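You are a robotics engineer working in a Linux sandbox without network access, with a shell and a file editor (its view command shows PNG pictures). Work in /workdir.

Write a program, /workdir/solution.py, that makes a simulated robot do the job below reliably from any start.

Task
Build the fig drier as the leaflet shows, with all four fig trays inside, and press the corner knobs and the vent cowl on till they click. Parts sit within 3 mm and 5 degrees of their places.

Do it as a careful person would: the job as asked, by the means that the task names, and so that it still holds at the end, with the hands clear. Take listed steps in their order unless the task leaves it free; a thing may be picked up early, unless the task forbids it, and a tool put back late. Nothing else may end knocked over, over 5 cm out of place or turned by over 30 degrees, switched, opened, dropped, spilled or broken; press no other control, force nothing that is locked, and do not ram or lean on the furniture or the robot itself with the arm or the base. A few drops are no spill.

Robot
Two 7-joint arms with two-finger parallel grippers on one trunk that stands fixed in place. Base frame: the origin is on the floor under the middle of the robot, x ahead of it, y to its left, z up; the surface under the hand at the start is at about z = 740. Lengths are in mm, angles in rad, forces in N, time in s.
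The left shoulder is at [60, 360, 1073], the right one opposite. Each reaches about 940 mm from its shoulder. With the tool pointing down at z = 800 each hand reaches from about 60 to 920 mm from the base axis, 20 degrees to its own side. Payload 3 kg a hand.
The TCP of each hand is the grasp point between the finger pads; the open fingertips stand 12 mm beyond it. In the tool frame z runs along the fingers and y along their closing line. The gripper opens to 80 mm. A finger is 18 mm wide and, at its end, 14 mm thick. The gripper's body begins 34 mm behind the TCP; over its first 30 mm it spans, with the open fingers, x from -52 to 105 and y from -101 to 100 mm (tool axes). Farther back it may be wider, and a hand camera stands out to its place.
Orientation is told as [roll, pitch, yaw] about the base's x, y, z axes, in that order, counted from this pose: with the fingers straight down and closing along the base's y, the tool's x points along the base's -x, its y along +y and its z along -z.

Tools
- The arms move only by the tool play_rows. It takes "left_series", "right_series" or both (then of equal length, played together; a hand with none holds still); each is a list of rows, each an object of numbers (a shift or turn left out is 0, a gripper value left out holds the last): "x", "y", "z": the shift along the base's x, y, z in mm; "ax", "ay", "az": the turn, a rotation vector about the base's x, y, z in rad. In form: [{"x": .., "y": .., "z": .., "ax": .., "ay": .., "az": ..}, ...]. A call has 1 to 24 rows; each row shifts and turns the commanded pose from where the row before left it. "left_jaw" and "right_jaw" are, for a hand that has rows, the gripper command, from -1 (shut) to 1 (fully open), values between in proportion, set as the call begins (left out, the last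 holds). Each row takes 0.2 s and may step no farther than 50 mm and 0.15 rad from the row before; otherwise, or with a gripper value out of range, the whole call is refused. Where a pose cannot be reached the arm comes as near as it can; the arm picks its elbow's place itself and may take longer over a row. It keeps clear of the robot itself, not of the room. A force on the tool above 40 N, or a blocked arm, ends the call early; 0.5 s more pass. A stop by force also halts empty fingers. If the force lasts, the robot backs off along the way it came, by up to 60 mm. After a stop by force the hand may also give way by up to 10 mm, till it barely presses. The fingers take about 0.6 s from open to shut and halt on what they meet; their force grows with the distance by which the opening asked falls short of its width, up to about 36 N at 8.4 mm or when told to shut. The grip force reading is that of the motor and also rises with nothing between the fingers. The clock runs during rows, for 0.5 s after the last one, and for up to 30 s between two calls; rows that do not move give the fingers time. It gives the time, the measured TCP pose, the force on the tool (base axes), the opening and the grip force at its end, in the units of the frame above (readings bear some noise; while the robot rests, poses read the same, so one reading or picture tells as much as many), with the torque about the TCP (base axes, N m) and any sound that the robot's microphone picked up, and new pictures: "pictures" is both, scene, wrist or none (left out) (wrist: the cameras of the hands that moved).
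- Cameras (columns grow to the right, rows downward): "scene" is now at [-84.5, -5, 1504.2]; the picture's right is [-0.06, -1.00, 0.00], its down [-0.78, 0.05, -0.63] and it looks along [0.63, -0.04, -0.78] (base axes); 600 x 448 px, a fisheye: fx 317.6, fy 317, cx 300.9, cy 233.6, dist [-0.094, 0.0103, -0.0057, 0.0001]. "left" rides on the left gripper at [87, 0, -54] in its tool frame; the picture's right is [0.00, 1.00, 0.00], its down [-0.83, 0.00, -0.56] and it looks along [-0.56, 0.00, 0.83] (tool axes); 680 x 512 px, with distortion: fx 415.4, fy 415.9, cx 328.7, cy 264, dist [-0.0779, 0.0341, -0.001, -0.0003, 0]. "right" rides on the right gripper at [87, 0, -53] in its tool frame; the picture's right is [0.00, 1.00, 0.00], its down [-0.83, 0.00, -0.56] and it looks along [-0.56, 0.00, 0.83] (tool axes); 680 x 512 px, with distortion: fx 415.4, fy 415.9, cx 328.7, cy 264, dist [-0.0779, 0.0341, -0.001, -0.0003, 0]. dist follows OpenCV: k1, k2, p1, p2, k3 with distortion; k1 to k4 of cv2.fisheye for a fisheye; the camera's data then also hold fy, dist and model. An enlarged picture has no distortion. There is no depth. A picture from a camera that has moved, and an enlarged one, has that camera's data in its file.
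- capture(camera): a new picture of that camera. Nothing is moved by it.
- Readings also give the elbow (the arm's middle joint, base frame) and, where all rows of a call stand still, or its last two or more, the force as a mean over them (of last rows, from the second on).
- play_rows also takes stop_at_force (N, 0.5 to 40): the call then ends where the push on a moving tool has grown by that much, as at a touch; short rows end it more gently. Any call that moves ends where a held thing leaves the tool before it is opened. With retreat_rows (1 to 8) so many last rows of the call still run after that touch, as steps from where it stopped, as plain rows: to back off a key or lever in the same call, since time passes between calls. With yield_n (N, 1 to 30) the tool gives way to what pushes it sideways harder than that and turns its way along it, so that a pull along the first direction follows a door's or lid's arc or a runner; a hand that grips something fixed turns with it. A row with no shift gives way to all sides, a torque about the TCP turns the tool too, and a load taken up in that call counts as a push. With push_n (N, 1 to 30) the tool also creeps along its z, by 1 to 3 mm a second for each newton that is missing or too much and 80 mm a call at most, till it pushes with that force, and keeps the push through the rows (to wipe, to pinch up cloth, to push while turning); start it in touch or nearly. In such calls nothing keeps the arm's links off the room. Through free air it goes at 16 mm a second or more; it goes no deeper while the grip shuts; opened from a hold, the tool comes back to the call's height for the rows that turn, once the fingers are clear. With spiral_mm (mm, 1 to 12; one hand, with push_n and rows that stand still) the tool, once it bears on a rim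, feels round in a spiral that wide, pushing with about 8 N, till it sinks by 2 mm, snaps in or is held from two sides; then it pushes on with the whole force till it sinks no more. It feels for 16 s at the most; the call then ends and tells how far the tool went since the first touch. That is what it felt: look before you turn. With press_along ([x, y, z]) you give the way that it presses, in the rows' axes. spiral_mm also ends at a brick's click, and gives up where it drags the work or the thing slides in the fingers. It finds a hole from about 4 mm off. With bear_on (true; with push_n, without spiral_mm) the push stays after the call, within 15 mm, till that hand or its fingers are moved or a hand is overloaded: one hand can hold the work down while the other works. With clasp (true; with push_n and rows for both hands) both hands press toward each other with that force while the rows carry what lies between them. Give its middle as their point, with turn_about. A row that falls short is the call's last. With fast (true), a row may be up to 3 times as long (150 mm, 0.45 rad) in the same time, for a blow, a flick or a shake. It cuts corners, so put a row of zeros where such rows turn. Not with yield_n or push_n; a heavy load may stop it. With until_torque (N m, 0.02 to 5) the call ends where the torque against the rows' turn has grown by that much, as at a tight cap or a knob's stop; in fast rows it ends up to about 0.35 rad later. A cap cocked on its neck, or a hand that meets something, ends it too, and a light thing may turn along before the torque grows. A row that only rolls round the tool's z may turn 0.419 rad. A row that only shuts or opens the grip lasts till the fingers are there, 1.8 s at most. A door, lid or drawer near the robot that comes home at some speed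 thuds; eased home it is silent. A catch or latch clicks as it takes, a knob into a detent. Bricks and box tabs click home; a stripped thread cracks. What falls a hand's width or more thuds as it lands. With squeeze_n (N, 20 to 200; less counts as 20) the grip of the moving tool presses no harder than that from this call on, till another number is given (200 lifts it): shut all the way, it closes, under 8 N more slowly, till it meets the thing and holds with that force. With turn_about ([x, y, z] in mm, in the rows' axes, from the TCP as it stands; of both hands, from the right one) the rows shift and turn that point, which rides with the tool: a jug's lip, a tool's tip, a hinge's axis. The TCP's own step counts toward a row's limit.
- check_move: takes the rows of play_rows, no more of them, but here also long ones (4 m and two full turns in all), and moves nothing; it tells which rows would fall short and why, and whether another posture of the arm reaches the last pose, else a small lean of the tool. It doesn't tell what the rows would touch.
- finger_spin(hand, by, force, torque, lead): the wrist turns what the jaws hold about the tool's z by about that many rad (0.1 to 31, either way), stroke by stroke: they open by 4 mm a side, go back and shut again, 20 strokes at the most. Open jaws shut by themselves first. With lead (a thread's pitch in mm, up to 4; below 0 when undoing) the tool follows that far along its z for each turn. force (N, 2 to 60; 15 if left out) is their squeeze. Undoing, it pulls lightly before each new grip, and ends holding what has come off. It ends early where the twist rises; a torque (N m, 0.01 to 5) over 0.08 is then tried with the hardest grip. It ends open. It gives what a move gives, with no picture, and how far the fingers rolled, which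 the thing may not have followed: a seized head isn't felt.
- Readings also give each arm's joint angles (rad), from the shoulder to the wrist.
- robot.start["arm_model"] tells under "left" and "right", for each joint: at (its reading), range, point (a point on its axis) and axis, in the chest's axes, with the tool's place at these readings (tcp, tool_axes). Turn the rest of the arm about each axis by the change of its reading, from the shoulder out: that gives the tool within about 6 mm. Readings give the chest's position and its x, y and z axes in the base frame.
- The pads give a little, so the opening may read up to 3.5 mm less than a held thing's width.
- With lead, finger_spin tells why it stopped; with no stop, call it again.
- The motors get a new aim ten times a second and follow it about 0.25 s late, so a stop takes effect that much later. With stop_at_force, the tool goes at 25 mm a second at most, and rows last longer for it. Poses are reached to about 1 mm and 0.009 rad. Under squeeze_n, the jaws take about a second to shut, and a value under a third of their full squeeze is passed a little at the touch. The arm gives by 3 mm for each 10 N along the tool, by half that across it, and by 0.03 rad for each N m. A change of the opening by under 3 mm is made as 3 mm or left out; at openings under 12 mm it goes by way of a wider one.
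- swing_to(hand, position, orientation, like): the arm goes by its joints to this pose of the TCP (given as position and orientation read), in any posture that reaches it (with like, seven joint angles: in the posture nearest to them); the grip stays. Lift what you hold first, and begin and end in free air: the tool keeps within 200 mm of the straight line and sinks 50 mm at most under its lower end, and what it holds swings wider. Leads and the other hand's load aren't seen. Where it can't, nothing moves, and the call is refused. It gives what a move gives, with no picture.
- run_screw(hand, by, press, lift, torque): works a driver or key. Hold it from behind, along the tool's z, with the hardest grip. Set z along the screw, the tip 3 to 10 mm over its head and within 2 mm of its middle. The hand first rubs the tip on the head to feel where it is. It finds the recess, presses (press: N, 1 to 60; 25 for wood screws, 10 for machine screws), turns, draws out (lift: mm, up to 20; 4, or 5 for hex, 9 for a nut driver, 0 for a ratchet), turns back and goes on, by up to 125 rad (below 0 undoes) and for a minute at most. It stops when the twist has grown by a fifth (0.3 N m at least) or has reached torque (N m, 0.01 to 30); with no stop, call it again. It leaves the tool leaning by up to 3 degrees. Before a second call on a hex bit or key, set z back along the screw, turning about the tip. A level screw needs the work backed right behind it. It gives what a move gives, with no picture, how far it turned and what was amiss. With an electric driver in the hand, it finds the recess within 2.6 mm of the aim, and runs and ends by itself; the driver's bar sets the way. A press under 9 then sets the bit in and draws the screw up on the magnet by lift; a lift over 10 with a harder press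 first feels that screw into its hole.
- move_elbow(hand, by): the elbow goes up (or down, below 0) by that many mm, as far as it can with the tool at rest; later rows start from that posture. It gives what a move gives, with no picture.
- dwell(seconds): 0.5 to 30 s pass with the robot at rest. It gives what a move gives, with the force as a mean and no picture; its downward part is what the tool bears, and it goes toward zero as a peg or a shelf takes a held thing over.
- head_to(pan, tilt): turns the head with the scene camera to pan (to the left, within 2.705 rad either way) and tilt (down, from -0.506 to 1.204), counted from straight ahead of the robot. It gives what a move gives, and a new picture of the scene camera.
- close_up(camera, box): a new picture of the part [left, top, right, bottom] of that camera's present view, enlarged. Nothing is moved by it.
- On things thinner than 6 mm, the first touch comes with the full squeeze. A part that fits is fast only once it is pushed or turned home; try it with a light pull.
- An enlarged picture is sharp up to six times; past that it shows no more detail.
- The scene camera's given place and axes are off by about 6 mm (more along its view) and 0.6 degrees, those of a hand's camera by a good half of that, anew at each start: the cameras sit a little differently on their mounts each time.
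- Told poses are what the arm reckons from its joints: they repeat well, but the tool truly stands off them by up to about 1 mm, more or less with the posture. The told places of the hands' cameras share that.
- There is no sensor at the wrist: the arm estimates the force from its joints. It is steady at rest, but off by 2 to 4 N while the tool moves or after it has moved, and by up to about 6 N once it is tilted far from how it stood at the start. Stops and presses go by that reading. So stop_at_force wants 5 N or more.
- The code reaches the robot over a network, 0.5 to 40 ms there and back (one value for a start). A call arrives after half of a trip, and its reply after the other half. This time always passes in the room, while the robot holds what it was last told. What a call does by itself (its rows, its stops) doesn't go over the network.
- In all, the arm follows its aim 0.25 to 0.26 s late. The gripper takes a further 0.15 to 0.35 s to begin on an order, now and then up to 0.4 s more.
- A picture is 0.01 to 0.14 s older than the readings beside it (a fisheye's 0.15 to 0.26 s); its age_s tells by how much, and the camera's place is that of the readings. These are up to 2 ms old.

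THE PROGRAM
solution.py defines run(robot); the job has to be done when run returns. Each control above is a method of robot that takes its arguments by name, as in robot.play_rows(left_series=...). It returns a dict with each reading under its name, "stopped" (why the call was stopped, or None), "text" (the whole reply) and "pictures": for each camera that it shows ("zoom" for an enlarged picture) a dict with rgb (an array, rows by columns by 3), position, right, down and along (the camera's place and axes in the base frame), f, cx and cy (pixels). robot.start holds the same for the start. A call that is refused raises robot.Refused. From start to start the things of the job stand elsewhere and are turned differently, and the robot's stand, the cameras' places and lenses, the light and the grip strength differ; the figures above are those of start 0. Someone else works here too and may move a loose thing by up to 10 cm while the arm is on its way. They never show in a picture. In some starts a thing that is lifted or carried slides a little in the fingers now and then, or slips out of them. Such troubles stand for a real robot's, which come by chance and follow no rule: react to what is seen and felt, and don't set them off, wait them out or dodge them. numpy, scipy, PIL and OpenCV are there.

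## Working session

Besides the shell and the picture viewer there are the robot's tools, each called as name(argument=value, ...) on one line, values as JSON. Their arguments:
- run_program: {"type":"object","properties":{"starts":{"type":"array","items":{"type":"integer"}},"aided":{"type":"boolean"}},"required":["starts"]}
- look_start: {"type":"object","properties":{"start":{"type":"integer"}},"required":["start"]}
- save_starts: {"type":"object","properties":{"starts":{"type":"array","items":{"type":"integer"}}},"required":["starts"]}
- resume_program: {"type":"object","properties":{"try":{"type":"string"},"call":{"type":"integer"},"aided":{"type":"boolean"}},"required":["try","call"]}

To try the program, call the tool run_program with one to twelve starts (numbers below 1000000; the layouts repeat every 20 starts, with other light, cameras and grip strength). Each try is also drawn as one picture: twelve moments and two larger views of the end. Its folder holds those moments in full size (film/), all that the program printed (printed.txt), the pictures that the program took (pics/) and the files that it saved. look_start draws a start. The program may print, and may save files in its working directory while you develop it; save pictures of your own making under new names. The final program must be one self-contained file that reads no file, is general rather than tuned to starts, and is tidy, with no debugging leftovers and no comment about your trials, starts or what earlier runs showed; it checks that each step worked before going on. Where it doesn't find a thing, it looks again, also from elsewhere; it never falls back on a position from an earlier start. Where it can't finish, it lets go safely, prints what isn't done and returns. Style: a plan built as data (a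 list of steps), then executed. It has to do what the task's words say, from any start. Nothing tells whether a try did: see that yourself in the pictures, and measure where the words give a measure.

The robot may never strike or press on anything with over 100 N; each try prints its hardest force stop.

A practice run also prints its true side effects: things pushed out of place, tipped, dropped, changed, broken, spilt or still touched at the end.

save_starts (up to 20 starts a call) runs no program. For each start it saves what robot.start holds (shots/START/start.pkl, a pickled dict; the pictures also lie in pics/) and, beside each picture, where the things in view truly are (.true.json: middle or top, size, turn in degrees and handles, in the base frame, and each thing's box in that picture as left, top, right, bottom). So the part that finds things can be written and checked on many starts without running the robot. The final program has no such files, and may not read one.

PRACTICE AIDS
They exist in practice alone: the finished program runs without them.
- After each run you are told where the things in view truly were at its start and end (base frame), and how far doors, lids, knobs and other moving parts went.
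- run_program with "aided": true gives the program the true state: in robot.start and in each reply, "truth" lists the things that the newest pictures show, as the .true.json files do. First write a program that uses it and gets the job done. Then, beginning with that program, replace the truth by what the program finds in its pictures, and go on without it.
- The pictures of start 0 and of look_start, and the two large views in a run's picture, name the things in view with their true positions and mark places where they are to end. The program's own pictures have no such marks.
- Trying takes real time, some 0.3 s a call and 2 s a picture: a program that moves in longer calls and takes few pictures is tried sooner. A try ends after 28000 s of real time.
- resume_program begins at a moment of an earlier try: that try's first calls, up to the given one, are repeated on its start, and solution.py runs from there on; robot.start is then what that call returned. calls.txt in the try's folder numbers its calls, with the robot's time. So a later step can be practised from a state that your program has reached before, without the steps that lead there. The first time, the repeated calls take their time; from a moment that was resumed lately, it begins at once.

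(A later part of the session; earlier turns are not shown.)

```bash
cd /workdir && ls -la . src dev runs && cat src/10_geometry.py src/20_shapes.py
```

```text
.:
total 44
drwxr-xr-x  8 agent agent 4096 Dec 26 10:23 .
drwxr-xr-x 22 root  root  4096 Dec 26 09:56 ..
drwxr-xr-x  2 agent agent 4096 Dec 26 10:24 dev
drwxr-xr-x  2 agent agent 4096 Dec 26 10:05 pics
drwxr-xr-x 13 agent agent 4096 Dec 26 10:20 runs
drwxr-xr-x 22 agent agent 4096 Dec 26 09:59 shots
-rw-r--r--  1 agent agent 4595 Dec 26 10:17 solution.py
drwxr-xr-x  2 agent agent 4096 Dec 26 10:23 src
drwxr-xr-x  3 agent agent 4096 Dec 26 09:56 start0

dev:
total 60
drwxr-xr-x 2 agent agent 4096 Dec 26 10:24 .
drwxr-xr-x 8 agent agent 4096 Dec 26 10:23 ..
-rw-r--r-- 1 agent agent 3296 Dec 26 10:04 base0.py
-rw-r--r-- 1 agent agent 1510 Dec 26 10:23 c1.py
-rw-r--r-- 1 agent agent 3289 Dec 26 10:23 cal.pkl
-rw-r--r-- 1 agent agent 1299 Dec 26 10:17 exp.py
-rw-r--r-- 1 agent agent 1164 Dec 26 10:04 layouts.py
-rw-r--r-- 1 agent agent 1602 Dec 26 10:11 m1.py
-rw-r--r-- 1 agent agent 3741 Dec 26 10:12 m2.py
-rw-r--r-- 1 agent agent 5110 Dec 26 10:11 meas.py
-rw-r--r-- 1 agent agent  767 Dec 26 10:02 mont.py
-rw-r--r-- 1 agent agent  514 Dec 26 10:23 o1.py
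-rw-r--r-- 1 agent agent 2006 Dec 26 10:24 o2.py
-rw-r--r-- 1 agent agent 1174 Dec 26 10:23 off.py

runs:
total 52
drwxr-xr-x 13 agent agent 4096 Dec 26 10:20 .
drwxr-xr-x  8 agent agent 4096 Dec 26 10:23 ..
drwxr-xr-x  3 agent agent 4096 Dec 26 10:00 002_start1
drwxr-xr-x  4 agent agent 4096 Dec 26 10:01 003_start0
drwxr-xr-x  4 agent agent 4096 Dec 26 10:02 004_start0
drwxr-xr-x  4 agent agent 4096 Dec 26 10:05 005_start0
drwxr-xr-x  4 agent agent 4096 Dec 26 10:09 006_start0
drwxr-xr-x  4 agent agent 4096 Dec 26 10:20 007_start0
drwxr-xr-x  4 agent agent 4096 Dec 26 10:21 007_start1
drwxr-xr-x  4 agent agent 4096 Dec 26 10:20 007_start10
drwxr-xr-x  4 agent agent 4096 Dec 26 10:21 007_start12
drwxr-xr-x  4 agent agent 4096 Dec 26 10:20 007_start17
drwxr-xr-x  4 agent agent 4096 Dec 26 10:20 007_start9

src:
total 28
drwxr-xr-x 2 agent agent 4096 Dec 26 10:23 .
drwxr-xr-x 8 agent agent 4096 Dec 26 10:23 ..
-rw-r--r-- 1 agent agent 1438 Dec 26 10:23 10_geometry.py
-rw-r--r-- 1 agent agent 5670 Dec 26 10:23 20_shapes.py
-rw-r--r-- 1 agent agent 7093 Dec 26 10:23 30_vision.py
"""Builds the fig drier as its leaflet shows. Lengths are in mm, angles in rad."""
import itertools
import math

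import cv2
import numpy as np
from scipy.spatial.transform import Rotation

# ---------------------------------------------------------------- poses

IDENTITY = np.eye(4)
QUARTER = math.pi / 2


def motion(step):
    """The pose of a shift and a rotation vector."""
    result = np.eye(4)
    result[:3, :3] = Rotation.from_rotvec(step[3:6]).as_matrix()
    result[:3, 3] = step[:3]
    return result


def at(x=0.0, y=0.0, z=0.0, yaw=0.0):
    return motion([x, y, z, 0.0, 0.0, yaw])


def inverse(pose):
    return np.linalg.inv(pose)


def moved(pose, points):
    return np.asarray(points, float) @ pose[:3, :3].T + pose[:3, 3]


def yaw_of(pose):
    """The heading of the pose's y axis, less a quarter turn."""
    return math.atan2(-pose[0, 1], pose[1, 1])


def lean_of(pose):
    return math.acos(min(1.0, abs(pose[2, 2])))


def upright(pose, z=None):
    return at(pose[0, 3], pose[1, 3], pose[2, 3] if z is None else z, yaw_of(pose))


def wrapped(angle, period=2 * math.pi):
    return (angle + period / 2) % period - period / 2


def apart(one, other):
    """The level distance between two poses."""
    return float(np.linalg.norm(one[:2, 3] - other[:2, 3]))


def both(*values):
    """Every combination of signs of the values."""
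    return list(itertools.product(*[(value, -value) for value in values]))


# ---------------------------------------------------------------- shapes


def box(x0, x1, y0, y1, z0, z1):
    return np.sort([[x0, y0, z0], [x1, y1, z1]], axis=0).astype(float)


class Shape:
    """A part made of boxes, upright rods (x, y, z0, z1, radius) and level rings (x, y, z, radius)."""

    def __init__(self, boxes=(), rods=(), rings=(), step=4.0):
        self.boxes, self.rods = list(boxes), list(rods)
        points, ways = [np.zeros((0, 3))], [np.zeros((0, 3))]
        for low, high in self.boxes:
            for axis in range(3):
                length = high[axis] - low[axis]
                count = int(max(3, length / step)) if length > 3 else 0
                for u, v in itertools.product((low, high), repeat=2):
                    line = np.zeros((count, 3))
                    line[:, axis] = np.linspace(low[axis], high[axis], count + 2)[1:-1]
                    line[:, axis - 1], line[:, axis - 2] = u[axis - 1], v[axis - 2]
                    points.append(line)
                    ways.append(np.tile(np.eye(3)[axis], (count, 1)))
        for x, y, z, radius in rings:
            turn = np.linspace(0, 2 * math.pi, int(max(20, 2.5 * radius)), endpoint=False)
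            points.append([x, y, z] + radius * np.c_[np.cos(turn), np.sin(turn), 0 * turn])
            ways.append(np.c_[-np.sin(turn), np.cos(turn), 0 * turn])
        self.points, self.ways = np.vstack(points), np.vstack(ways)

    def hides(self, eye, points, margin=-0.03):
        """Which of the points lie behind this shape, seen from the eye (all in its own frame)."""
        rays = points - eye
        rays[np.abs(rays) < 1e-9] = 1e-9
        hidden = np.zeros(len(points), bool)
        for low, high in self.boxes:
            a, b = (low - margin - eye) / rays, (high + margin - eye) / rays
            enter, leave = np.minimum(a, b).max(1), np.maximum(a, b).min(1)
            hidden |= (enter < leave) & (enter < 1) & (leave > 0)
        for x, y, z0, z1, radius in self.rods:
            offset = eye[:2] - (x, y)
            square = (rays[:, :2] ** 2).sum(1)
            middle = -(rays[:, :2] @ offset) / square
            spread = middle ** 2 - (offset @ offset - (radius + margin) ** 2) / square
            half = np.sqrt(np.maximum(spread, 0))
            a, b = (z0 - margin - eye[2]) / rays[:, 2], (z1 + margin - eye[2]) / rays[:, 2]
            enter = np.maximum(middle - half, np.minimum(a, b))
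            leave = np.minimum(middle + half, np.maximum(a, b))
            hidden |= (enter < leave) & (enter < 1) & (leave > 0)
        return hidden

    def edges(self, eye):
        """Points on the edges that show from the eye, and the edges' directions there."""
        points, ways = [self.points], [self.ways]
        for x, y, z0, z1, radius in self.rods:
            distance = math.hypot(eye[0] - x, eye[1] - y)
            if distance > 1.5 * radius and z1 - z0 > 5:
                heights = np.linspace(z0, z1, 10)[1:-1]
                for side in (1, -1):
                    turn = math.atan2(eye[1] - y, eye[0] - x) + side * math.acos(radius / distance)
                    points.append([(x + radius * math.cos(turn), y + radius * math.sin(turn), z) for z in heights])
                    ways.append(np.tile([0.0, 0.0, 1.0], (len(heights), 1)))
        points, ways = np.vstack(points), np.vstack(ways)
        shown = ~self.hides(eye, points)
        return points[shown], ways[shown]


# Every part has its origin in the middle of the face that it stands on. The drier is as wide as
# the base's x and opens along its y. A side frame's x points into the drier.
POST_X, POST_Y = 84.0, 68.0
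GROOVE_Y = 67.1
RUNNER_TOPS = (16.0, 48.0, 80.0, 112.0)
BASE_HEIGHT, FRAME_HEIGHT, SCREEN_HEIGHT, TRAY_HEIGHT, ROOF_HEIGHT = 18.0, 141.7, 140.0, 18.0, 8.0
PEG_BELOW, PEG_ABOVE = 14.0, 18.2
TRAY_DEPTH, TRAY_WALL = 121.0, 7.0
COLLAR_TOP = 24.0
FIGS = [(0.0, 0.0)] + [(x, y) for x in (42.0, -42.0) for y in (34.0, 0.0, -34.0)]

BASE = Shape(boxes=[box(-108, 108, -90, 90, 0, BASE_HEIGHT), box(-60, 60, -52, 52, 17, 18.4)],
             rings=[(x, y, BASE_HEIGHT, 4.85) for x, y in both(POST_X, POST_Y)])
FRAME = Shape(
    boxes=[box(-8, 8, -56, 56, 128, FRAME_HEIGHT)]
    + [box(x0, x1, side * y0, side * y1, 0, FRAME_HEIGHT) for side in (1, -1)
       for x0, x1, y0, y1 in ((-8, 6, 56, 80), (6, 12, 56, 62.4), (6, 12, 71.8, 80))]
    + [box(12, 21, -60, 60, top - 6, top - 0.2) for top in RUNNER_TOPS]
    + [box(-2, 12, -56, 56, top - 6, top + 5.6) for top in RUNNER_TOPS],
    rods=[(0, y, z0, z1, 4.5) for y in (POST_Y, -POST_Y)
          for z0, z1 in ((FRAME_HEIGHT, FRAME_HEIGHT + PEG_ABOVE - 3), (3 - PEG_BELOW, 0))],
    rings=[(0, y, FRAME_HEIGHT + PEG_ABOVE, 2.95) for y in (POST_Y, -POST_Y)], step=5.0)
SCREEN = Shape(boxes=[box(-4, 4, -77, 77, 0, SCREEN_HEIGHT)], step=3.0)
TRAY = Shape(boxes=[box(side * 63, side * 70, -60.5, 60.5, 0, TRAY_HEIGHT) for side in (1, -1)]
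             + [box(-63, 63, side * 53.5, side * 60.5, 0, TRAY_HEIGHT) for side in (1, -1)]
             + [box(-63, 63, -53.5, 53.5, 0, 1)],
             rings=[(x, y, 15.2, 16.0) for x, y in FIGS])
ROOF = Shape(boxes=[box(-100, 100, -83, 83, 0, ROOF_HEIGHT)], rods=[(0, 0, ROOF_HEIGHT, COLLAR_TOP, 18.0)],
             rings=[(x, y, ROOF_HEIGHT, 5.25) for x, y in both(POST_X, POST_Y)]
             + [(0, 0, COLLAR_TOP, 18.0), (0, 0, COLLAR_TOP, 13.0)])
KNOB = Shape(rods=[(0, 0, 0, 16, 11.0)], rings=[(0, 0, 0, 11.0), (0, 0, 16, 11.0), (0, 0, 20, 6.5)])
COWL = Shape(rods=[(0, 0, 0, 10, 12.0), (0, 0, 10, 23.4, 17.5), (0, 0, 23.4, 26.7, 21.0)],
             rings=[(0, 0, 0, 12.0), (0, 0, 10, 17.5), (0, 0, 23.4, 21.0), (0, 0, 26.7, 21.0)])
```

```bash
cd /workdir && cat src/30_vision.py dev/off.py dev/base0.py dev/c1.py dev/layouts.py
```

```text
# ---------------------------------------------------------------- pictures


class View:
    """A picture with its camera; mount_error corrects the camera's told pose."""

    def __init__(self, picture, mount_error=IDENTITY):
        self.told = np.eye(4)
        axes = np.column_stack([picture[name] for name in ("right", "down", "along")])
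        self.told[:3, :3] = Rotation.from_matrix(axes).as_matrix()
        self.told[:3, 3] = picture["position"]
        self.pose = self.told @ mount_error
        self.focal = np.array([picture["f"], picture.get("fy", picture["f"])], float)
        self.centre = np.array([picture["cx"], picture["cy"]], float)
        self.lens = picture.get("model")
        self.distortion = picture.get("dist")
        self.image = cv2.GaussianBlur(np.asarray(picture["rgb"], np.float32), (0, 0), 0.7)
        self.size = np.array(self.image.shape[1::-1])

    def pixels(self, points, pose=IDENTITY):
        """Where points, given in the frame of pose, show in the picture."""
        local = moved(inverse(self.pose) @ pose, points)
        flat = local[..., :2] / np.maximum(local[..., 2:], 1e-3)
        square = (flat ** 2).sum(-1, keepdims=True)
        if self.lens == "fisheye":
            radius = np.sqrt(square) + 1e-9
            angle = np.arctan(radius)
            flat = flat * angle * np.polyval([*self.distortion[::-1], 1], angle ** 2) / radius
        elif self.distortion is not None:
            k1, k2, p1, p2, k3 = self.distortion
            square = np.minimum(square, 2.0)
            x, y = np.clip(flat[..., :1], -2, 2), np.clip(flat[..., 1:], -2, 2)
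            flat = flat * np.polyval([k3, k2, k1, 1], square) + np.concatenate(
                [2 * p1 * x * y + p2 * (square + 2 * x * x), p1 * (square + 2 * y * y) + 2 * p2 * x * y], -1)
        return flat * self.focal + self.centre

    def inside(self, pixels, border=3):
        return ((pixels > border) & (pixels < self.size - 1 - border)).all(-1)

    def sample(self, pixels, image=None):
        pixels = np.clip(pixels, -1e4, 1e4).astype(np.float32)
        return cv2.remap(self.image if image is None else image, pixels[..., 0], pixels[..., 1],
                         cv2.INTER_LINEAR, borderMode=cv2.BORDER_REPLICATE)


class Trace:
    """The edges of a shape in a view, each matched to the picture's nearest clear edge."""

    def __init__(self, view, shape, pose, blockers, reach):
        eye = view.pose[:3, 3]
        points, ways = shape.edges(moved(inverse(pose), eye))
        keep = view.inside(view.pixels(points, pose))
        points, ways = points[keep], ways[keep]
        for blocker, place in blockers:
            back = inverse(place)
            keep = ~blocker.hides(moved(back, eye), moved(back @ pose, points), 0.5 * reach)
            points, ways = points[keep], ways[keep]
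        self.view, self.points = view, points
        self.pixels = view.pixels(points, pose)
        along = view.pixels(points + 0.01 * ways, pose) - self.pixels
        along /= np.linalg.norm(along, axis=1, keepdims=True) + 1e-12
        self.across = np.c_[-along[:, 1], along[:, 0]]
        self.scale = view.focal[0] / np.maximum(moved(inverse(view.pose) @ pose, points)[:, 2], 1.0)
        self.reach = np.maximum(2.0, reach * self.scale)
        self.offset, self.strength = self.match(along) if len(points) else (np.zeros(0), np.zeros(0))

    def match(self, along):
        steps = np.arange(-2 * math.ceil(self.reach.max()) - 4, 2 * math.ceil(self.reach.max()) + 5) / 2
        line = self.pixels[:, None] + steps[None, :, None] * self.across[:, None]
        root = np.sqrt(self.view.image)
        profile = sum(self.view.sample(line + side * along[:, None], root) for side in (-2, 0, 2)) / 3
        slope = np.linalg.norm(profile[:, 4:] - profile[:, :-4], axis=2)
        left, middle, right = slope[:, :-2], slope[:, 1:-1], slope[:, 2:]
        steps = steps[3:-3]
        share = steps / self.reach[:, None]
        merit = middle * (middle >= left) * (middle >= right) * (np.abs(share) <= 1) * np.exp(-share ** 2)
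        best = (np.arange(len(merit)), merit.argmax(1))
        bend = np.minimum(left[best] - 2 * middle[best] + right[best], -1e-6)
        offset = steps[best[1]] + 0.25 * np.clip((left[best] - right[best]) / bend, -2, 2)
        return offset, np.minimum(middle[best] * (merit[best] > 0), 1.0)

    def shift(self, pose):
        """How far each edge point moves across its edge when the shape takes this pose."""
        return ((self.view.pixels(self.points, pose) - self.pixels) * self.across).sum(1)

    def agreement(self):
        """For each edge point, how clearly the picture has an edge just there (0 to 1)."""
        return self.strength * (np.abs(self.offset) < np.maximum(0.8, 0.3 * self.scale))


COARSE = (4.0, 3.0, 2.0, 1.5, 1.0, 0.6, 0.6)
FINE = (1.5, 1.0, 0.6, 0.6)


def adjust(sights, place, spread, reaches=COARSE, start=None):
    """Finds the unknowns for which the shapes' edges lie on those in the pictures.

    sights: (view, shape, blockers) each; place(unknowns) gives a pose for each sight; spread is how
    far from zero each unknown is expected. Returns the unknowns and the share of edges that agree.
    """
    spread = np.asarray(spread, float)
    unknowns = np.zeros(len(spread)) if start is None else np.array(start, float)
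    agreement = np.zeros(0)
    for reach in reaches:
        traces = [Trace(view, shape, pose, blockers, reach)
                  for (view, shape, blockers), pose in zip(sights, place(unknowns))]
        agreement = np.concatenate([trace.agreement() for trace in traces])
        if len(agreement) < 8:
            return unknowns, 0.0
        offset, strength, scale, window = (np.concatenate([getattr(trace, name) for trace in traces])
                                           for name in ("offset", "strength", "scale", "reach"))
        slopes = np.column_stack([
            np.concatenate([trace.shift(pose) for trace, pose in zip(traces, place(unknowns + step))]) / 1e-3
            for step in 1e-3 * np.diag(spread)])
        trust = strength ** 2 / (1.0 + (0.25 * scale) ** 2)
        change = np.zeros(len(spread))
        for tolerance in (1.0, 1.0, 0.6, 0.6, 0.4, 0.4, 0.4):
            weight = trust / (1 + ((offset - slopes @ change) / (tolerance * window)) ** 2) ** 2
            change = np.linalg.solve(slopes.T @ (slopes * weight[:, None]) + np.eye(len(spread)),
                                     slopes.T @ (weight * offset) - unknowns / spread)
        unknowns = unknowns + change * spread
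    return unknowns, float(agreement.mean())


def fit(views, shape, guess, spread, blockers=(), reaches=COARSE, starts=(None,)):
    """The pose of a shape near a guess, and its agreement; spread is along and about its own axes."""
    sights = [(view, shape, blockers) for view in views]
    found = [adjust(sights, lambda step: [guess @ motion(step)] * len(views), spread, reaches, start)
             for start in starts]
    step, agreement = max(found, key=lambda result: result[1])
    return guess @ motion(step), agreement


import glob,json,sys
for f in sorted(glob.glob('/workdir/src/*.py')): exec(compile(open(f).read(),f,'exec'))
np.set_printoptions(precision=2,suppress=True,linewidth=170)
def load(path):
    path=path[:-4] if path.endswith('.png') else path
    p=json.load(open(path+'.json')); p['rgb']=cv2.imread(path+'.png')[...,::-1].copy()
    for k in ('position','right','down','along'): p[k]=np.array(p[k],float)
    return p
def overlay(view,items,flip=True):
    im=np.clip(view.image,0,255).astype(np.uint8)[...,::-1].copy()
    for it in items:
        t=Trace(view,it[0],it[1],it[2] if len(it)>2 else (),0.6)
        for p,a in zip(t.pixels,t.agreement()): cv2.circle(im,tuple(np.round(p*8).astype(int)),9,(0,255,0) if a>.3 else (255,0,255),-1,cv2.LINE_AA,3)
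    return cv2.resize(im[::-1,::-1] if flip else im,(680,512))
def save(ims,path='/workdir/pics/m.png',cols=2,sc=1):
    ims=list(ims)
    while len(ims)%cols: ims.append(0*ims[0])
    cv2.imwrite(path,cv2.resize(np.vstack([np.hstack(ims[i:i+cols]) for i in range(0,len(ims),cols)]),None,fx=sc,fy=sc,interpolation=cv2.INTER_AREA))
def six(T): return np.r_[T[:3,3],np.degrees(Rotation.from_matrix(T[:3,:3]).as_rotvec())]
import numpy as np, cv2
from scipy.spatial.transform import Rotation as Rot
R0=np.diag([-1.,1,-1])
def Rm(o): return Rot.from_euler('xyz',o).as_matrix()@R0
def eul(R): return Rot.from_matrix(R@R0.T).as_euler('xyz')
def proj(p,X):
    d=np.atleast_2d(np.array(X,float))-p['position']
    c=np.stack([d@p['right'],d@p['down'],d@p['along']],1)
    K=np.array([[p['f'],0,p['cx']],[0,p.get('fy',p['f']),p['cy']],[0,0,1]])
    if p.get('model')=='fisheye': return cv2.fisheye.projectPoints(c[None],np.zeros(3),np.zeros(3),K,np.array(p['dist'],float))[0][0]
    return cv2.projectPoints(c,np.zeros(3),np.zeros(3),K,np.array(p.get('dist',[0]*5),float))[0][:,0]
class D:
    def __init__(s,robot):
        s.r=robot; s.last=robot.start; s.pic=dict(robot.start.get('pictures',{})); s.n=0
    def call(s,name,**k):
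        try:
            r=getattr(s.r,name)(**k)
        except s.r.Refused as e:
            print('REFUSED',name,e); return None
        s.n+=1
        if 'left_position' in r: s.last=r
        s.pic.update(r.get('pictures') or {})
        return r
    def show(s,h,tag=''):
        r=s.last
        print(s.n,tag,h,'t',r['clock'],r[h+'_position'],r[h+'_orientation'],'F',r[h+'_wrist_force'],'M',r[h+'_moment'],'w',r[h+'_width'],r[h+'_grasp_force'],'q',r[h+'_joint angles'],r['stopped'], [l for l in r['text'].split('\n') if l.split(':')[0] not in r or 'sound' in l])
    def sw(s,h,p,o,**k):
        r=s.call('swing_to',hand=h,position=[float(x) for x in p],orientation=[float(x) for x in o],**k); s.show(h,'swing'); return r
    def pose(s,h): return np.array(s.last[h+'_position'],float),Rm(s.last[h+'_orientation'])
    def go(s,h,p=None,o=None,step=40,jaw=None,d=None,still=0,**k):
        p0,Ra=s.pose(h)
        dp=np.array(d,float) if d is not None else (np.zeros(3) if p is None else np.array(p,float)-p0)
        rv=np.zeros(3) if o is None else Rot.from_matrix((Rm(o) if np.ndim(o)==1 else o)@Ra.T).as_rotvec()
        n=int(max(1,np.ceil(np.linalg.norm(dp)/step),np.ceil(np.linalg.norm(rv)/0.14)))
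        rows=[dict(zip(['x','y','z','ax','ay','az'],map(float,np.r_[dp,rv]/n)))]*n+[{'x':0}]*still
        if jaw is not None: k[h+'_jaw']=jaw/40-1
        while rows:
            r=s.call('play_rows',**{h+'_series':rows[:24]},**k); rows=rows[24:]
            if r is None or r['stopped']: break
        s.show(h,'go'); return r
    def jaw(s,h,w,**k): return s.go(h,d=[0,0,0],jaw=w,still=3,**k)
    def cap(s,c): r=s.call('capture',camera=c); print(s.n,'capture',c); return s.pic[c]
    def zoom(s,c,X,size):
        p=dict(s.pic[c])
        if c!='scene':
            t,R=s.pose(c); p['position']=t+R@[87,0,-54]; p['right']=R@[0,1,0]; p['down']=R@[-.828,0,-.561]; p['along']=R@[-.561,0,.828]
        u,v=proj(p,X)[0]; h=size/2*p['f']/((np.array(X)-p['position'])@p['along'])
        a=1.33 if c!='scene' else 1
        r=s.call('close_up',camera=c,box=[int(u-h*a),int(v-h),int(u+h*a),int(v+h)])
        print(s.n,'zoom',c,X,r and r['text']); return r and r['pictures']['zoom']
    def view(s,h,X,dist,o,sizes=(),swing=False,off=0.0):
        R=Rm(o); al=R@[-.561,0,.828]; dn=R@[-.828,0,-.561]
        al=al*np.cos(off)-dn*np.sin(off)
        p=np.array(X,float)-al*dist-R@[87,0,-54]
        if swing: s.sw(h,p,o)
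        else: s.go(h,p,o)
        for z in sizes: s.zoom(h,X,z)
exec(open('/workdir/dev/off.py').read())
from scipy.optimize import least_squares
import pickle
out={}
for s in (0,1,9,10,12,17):
    T=json.load(open(f'/workdir/runs/007_start{s}/truth.json'))
    Z=sorted(glob.glob(f'/workdir/runs/007_start{s}/pics/*_zoom.png'))[3:]
    for h,zs,shape in (('right',Z[:9],ROOF),('left',Z[9:],TRAY)):
        pads=zs[1:3]; zs=[zs[0]]+zs[3:]
        t=[t for t in T if t['name']=='drier roof'][0] if h=='right' else min([t for t in T if t['name']=='fig tray'],key=lambda t:t['centre'][0]+0.3*abs(t['centre'][1]-360))
        g=at(*t['centre'][:2],740,np.radians(t['yaw']))
        V=[View(load(z)) for z in zs];M=[];Q=[]
        for v in V:
            p,q=fit([v],shape,g,[10,10,3,.001,.001,.03],reaches=(8,6,4,3,2))
            p,q=fit([v],shape,p,[5,5,5,.02,.02,.02],reaches=(2,)+FINE);M.append(inverse(v.told)@p);Q.append(q)
        def res(x,idx):
            P=g@at(x[6],x[7],x[8],x[9]);r=[]
            for i in idx:
                e=six(inverse(P)@V[i].told@motion(x[:6])@M[i]);r+=list(e/[.3,.3,.4,.1,.1,.1])
            return np.r_[r,x[:3]/3,x[3:6]/.005]
        x=least_squares(res,np.zeros(10),args=(range(7),),x_scale=[1,1,1,.01,.01,.01,1,1,1,.01]).x
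        r=res(x,range(7))[:42].reshape(7,6)*[.3,.3,.4,.1,.1,.1]
        print(s,h,'delta',six(motion(x[:6])),'obj',np.r_[x[6:9],np.degrees(x[9])],'rms',np.sqrt((r**2).mean(0)),'q',round(min(Q),2))
        if s==0: print(r)
        out[s,h]=(motion(x[:6]),pads)
pickle.dump(out,open('/workdir/dev/cal.pkl','wb'))
import json,numpy as np,cv2
def layout(s):
    T={}
    for c in ['scene','left','right']:
        for t in json.load(open(f'/workdir/shots/{s}/pics/000_{c}.true.json'))['things']:
            T[(t['name'],tuple(t['centre']))]=t
    return list(T.values())
if __name__=='__main__':
    k=0.27
    tiles=[]
    for s in range(20):
        im=np.full((170,360,3),255,np.uint8)
        P=lambda x,y:(int((680-y)*k),int((1050-x)*k))
        for sy in (360,-360): cv2.circle(im,P(60,sy),int(800*k),(200,200,255),1)
        for t in layout(s):
            a=np.radians(t['yaw']);R=np.array([[np.cos(a),-np.sin(a)],[np.sin(a),np.cos(a)]])
            c=np.array([[1,1],[1,-1],[-1,-1],[-1,1]])*np.array(t['size'][:2])/2@R.T+t['centre'][:2]
            col={'drier base':(0,80,160),'drier roof':(0,0,255),'fig tray':(0,160,200),'fly screen':(0,160,0)}.get(t['name'],(0,0,0))
            cv2.polylines(im,[np.array([P(*p) for p in c])],True,col,1)
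        cv2.putText(im,str(s),(3,14),0,0.5,(0,0,0),1);cv2.rectangle(im,(0,0),(359,169),(128,128,128))
        tiles.append(im)
    cv2.imwrite('/workdir/pics/m.png',np.vstack([np.hstack(tiles[i:i+4]) for i in range(0,20,4)]))
```

View /workdir/start0/pics/000_scene.png

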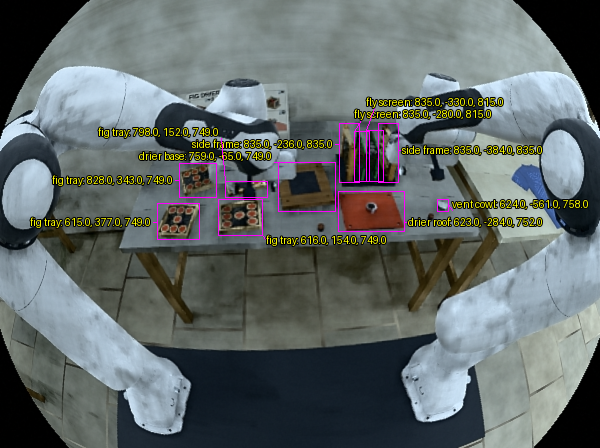

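```bash
cd /workdir && python3 dev/layouts.py && ls pics runs/007_start0 runs/007_start0/pics | head -120 && cat dev/exp.py dev/o1.py dev/o2.py && cat runs/007_start0/truth.json | head -c 2500
```

```text
pics:
m.png
m2.png
m3.png

runs/007_start0:
calls.txt
film
film.png
pics
printed.txt
solution.py
truth.json

runs/007_start0/pics:
000_left.json
000_left.png
000_right.json
000_right.png
000_scene.json
000_scene.png
003_scene.json
003_scene.png
004_zoom.json
004_zoom.png
005_zoom.json
005_zoom.png
006_zoom.json
006_zoom.png
008_right.json
008_right.png
009_zoom.json
009_zoom.png
010_zoom.json
010_zoom.png
011_zoom.json
011_zoom.png
012_right.json
012_right.png
014_zoom.json
014_zoom.png
015_right.json
015_right.png
016_zoom.json
016_zoom.png
017_right.json
017_right.png
019_zoom.json
019_zoom.png
020_right.json
020_right.png
021_zoom.json
021_zoom.png
022_right.json
022_right.png
023_zoom.json
023_zoom.png
024_right.json
024_right.png
026_zoom.json
026_zoom.png
031_left.json
031_left.png
033_zoom.json
033_zoom.png
034_zoom.json
034_zoom.png
035_zoom.json
035_zoom.png
036_left.json
036_left.png
037_zoom.json
037_zoom.png
038_left.json
038_left.png
040_zoom.json
040_zoom.png
041_left.json
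041_left.png
042_zoom.json
042_zoom.png
043_left.json
043_left.png
044_zoom.json
044_zoom.png
045_left.json
045_left.png
047_zoom.json
047_zoom.png
048_left.json
048_left.png
049_zoom.json
049_zoom.png
import json
def run(robot):
    d=D(robot)
    d.sw('left',[330,620,1050],[0,0,0])
    d.sw('right',[330,-620,1050],[0,0,0])
    r=d.call('head_to',pan=0.0,tilt=0.8)
    T=r['truth']
    for y in (440,0,-440): d.zoom('scene',[730,y,760],430)
    by=lambda n:[t for t in T if t['name']==n]
    roof=np.array(by('drier roof')[0]['centre'])
    for h,X in (('right',roof),('left',np.array(min(by('fig tray'),key=lambda t:t['centre'][0]+0.3*abs(t['centre'][1]-360))['centre']))):
        s=1 if h=='right' else -1
        d.go(h,[500,X[1],1020],[0,0,0])
        for k,(yaw,pitch) in enumerate([(0,0),(-1.2,0),(0,0.4),(0.8,0.),(1.57,0.0),(2.3,0.2),(3.0,0)]):
            R=Rm([0,pitch,s*yaw]); al=R@[-.561,0,.828]; dn=R@[-.828,0,-.561]; off=.17
            al=al*np.cos(off)-dn*np.sin(off)
            p=X-al*(300 if h=='right' else 250)-R@[87,0,-54]
            d.go(h,p,[0,pitch,s*yaw],still=2,pictures='wrist')
            d.zoom(h,X,230 if h=='right' else 170)
            T+=[t for t in d.last.get('truth',[]) if not any(t['centre']==u['centre'] for u in T)]
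            if k==0:
                t,R=d.pose(h)
                for sy in (1,-1): d.zoom(h,t+R@[0,sy*46,3],36)
        d.go(h,[500,X[1],1020],[0,0,s*1.5])
        d.go(h,[330,-s*620,1050],[0,0,0])
    json.dump(T,open('truth.json','w'))
exec(open('/workdir/dev/off.py').read())
ims=[]
for s in (0,1,9,10,12,17):
    V=[View(load(z)) for z in sorted(glob.glob(f'/workdir/runs/007_start{s}/pics/*_zoom.png'))[:3]]
    xs,ys=np.meshgrid(np.arange(1060,440,-2.),np.arange(800,-760,-2.),indexing='ij')
    P=np.dstack([xs,ys,0*xs+745]);acc=0;n=0
    for v in V:
        px=v.pixels(P);m=v.inside(px)[...,None];acc=acc+v.sample(px)*m;n=n+m
    ims.append((acc/np.maximum(n,1)).astype(np.uint8)[...,::-1])
    print([v.focal[0] for v in V])
save(ims,cols=2)
exec(open('/workdir/dev/off.py').read())
exec(open('/workdir/dev/layouts.py').read().split("if __name__")[0])
def tones(v):
    L=np.log(v.image+6);f=np.dstack([L[...,0]-L[...,1],L[...,1]-L[...,2],L[...,1]])
    s=f[::4,::4].reshape(-1,3);g=np.zeros(3)
    for w in (.35,.15,.1):
        m=(np.abs(s[:,:2]-g[:2])<w).all(1)&(s[:,2]>np.log(55));g=np.median(s[m],0)
    return (f-g).astype('f'),g
pts={'drier roof':{'roof':[(60,40,8),(-60,40,8),(60,-40,8),(-60,-40,8)]},'drier base':{'base':[(84,0,18),(-84,0,18),(0,71,18),(0,-71,18)],'plate':[(0,0,18),(20,20,18),(-20,-20,18)]},'fig tray':{'fig':[(x,y,15) for x,y in FIGS]},'corner knob':{'knob':[(0,0,14)]},'vent cowl':{'cowl':[(0,0,30)]}}
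S={};G=[]
for s in range(20):
    for c in ('left','right','scene'):
        v=View(load(f'/workdir/shots/{s}/pics/000_{c}'));f,g=tones(v);G.append(g)
        for t in json.load(open(f'/workdir/shots/{s}/pics/000_{c}.true.json'))['things']:
            for k,P in pts.get(t['name'],{}).items():
                if c=='scene' and k in('knob','fig','cowl'): continue
                px=v.pixels(np.array(P,float),at(*t['centre'][:2],740,np.radians(t['yaw'])))
                if v.inside(px).all(): S.setdefault(k,[]).append(np.median(v.sample(px[None],f)[0],0))
        if c=='right':
            m=(f[...,0]<-.25)&(f[...,1]>.15)
            if m.sum()>300: S.setdefault('green',[]).append(np.median(f[m],0))
print('grey',np.percentile(G,[0,50,100],axis=0).T)
for k,a in S.items(): print(k,len(a),np.percentile(a,[12,25,50,75,95],axis=0).T.round(2).tolist())
for s in (0,1,9,10,12,17):
    v=View(load(f'/workdir/runs/007_start{s}/pics/009_zoom'))
v=View(load('/workdir/runs/006_start0/pics/031_right'));f,g=tones(v)
for n,(u,w) in dict(rail=(320,130),peg=(330,330),post=(350,420),postside=(340,480),runner=(255,180)).items(): print(n,f[511-w,679-u])
v=View(load('/workdir/runs/005_start0/pics/035_zoom'));f,g=tones(v)
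for n,(u,w) in dict(wall=(350,455),skin=(340,205),mesh=(340,370)).items(): print(n,f[511-w,679-u])
[{"name": "drier base", "centre": [759.0, -65.0, 749.0], "size": [216.0, 180.0, 18.0], "yaw": 7.0, "tilt": 0, "foot_top_z": [740.0, 758.0]}, {"name": "side frame", "centre": [835.0, -236.0, 835.0], "size": [29.0, 160.0, 174.0], "yaw": 90.0, "tilt": 0, "foot_top_z": [748.0, 922.0]}, {"name": "side frame", "centre": [835.0, -384.0, 835.0], "size": [29.0, 160.0, 174.0], "yaw": -90.0, "tilt": 0, "foot_top_z": [748.0, 922.0]}, {"name": "fly screen", "centre": [835.0, -280.0, 815.0], "size": [154.0, 8.0, 140.0], "yaw": 0.0, "tilt": 0, "foot_top_z": [745.0, 885.0]}, {"name": "fly screen", "centre": [835.0, -330.0, 815.0], "size": [154.0, 8.0, 140.0], "yaw": 0.0, "tilt": 0, "foot_top_z": [745.0, 885.0]}, {"name": "fig tray", "centre": [616.0, 154.0, 749.0], "size": [140.0, 121.0, 18.0], "yaw": -85.0, "tilt": 0, "foot_top_z": [740.0, 758.0]}, {"name": "fig tray", "centre": [615.0, 377.0, 749.0], "size": [140.0, 121.0, 18.0], "yaw": 173.0, "tilt": 0, "foot_top_z": [740.0, 758.0]}, {"name": "fig tray", "centre": [798.0, 152.0, 749.0], "size": [140.0, 121.0, 18.0], "yaw": 106.0, "tilt": 0, "foot_top_z": [740.0, 758.0]}, {"name": "fig tray", "centre": [828.0, 343.0, 749.0], "size": [140.0, 121.0, 18.0], "yaw": -160.0, "tilt": 0, "foot_top_z": [740.0, 758.0]}, {"name": "drier roof", "centre": [623.0, -284.0, 752.0], "size": [200.0, 166.0, 24.0], "yaw": -89.0, "tilt": 0, "foot_top_z": [740.0, 764.0]}, {"name": "corner knob", "centre": [552.0, -106.0, 750.0], "size": [22.0, 22.0, 20.0], "yaw": -34.0, "tilt": 0, "foot_top_z": [740.0, 760.0]}, {"name": "corner knob", "centre": [921.0, -467.0, 750.0], "size": [22.0, 22.0, 20.0], "yaw": 43.0, "tilt": 0, "foot_top_z": [740.0, 760.0]}, {"name":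 "corner knob", "centre": [580.0, -500.0, 750.0], "size": [22.0, 22.0, 20.0], "yaw": 2.0, "tilt": 0, "foot_top_z": [740.0, 760.0]}, {"name": "corner knob", "centre": [827.0, -459.0, 750.0], "size": [22.0, 22.0, 20.0], "yaw": 3.0, "tilt": 0, "foot_top_z": [740.0, 760.0]}, {"name": "vent cowl", "centre": [624.0, -561.0, 758.0], "size": [42.0, 42.0, 36.0], "yaw": 54.0, "tilt": 0, "foot_top_z": [740.0, 776.0]}, {"name": "leaflet", "centre": [1049.0, 188.0, 873.0], "size": [420.0, 193.0, 265.0], "yaw": -88.0, "tilt": 0, "foot_top_z": [740.0, 1005.0]}]
```

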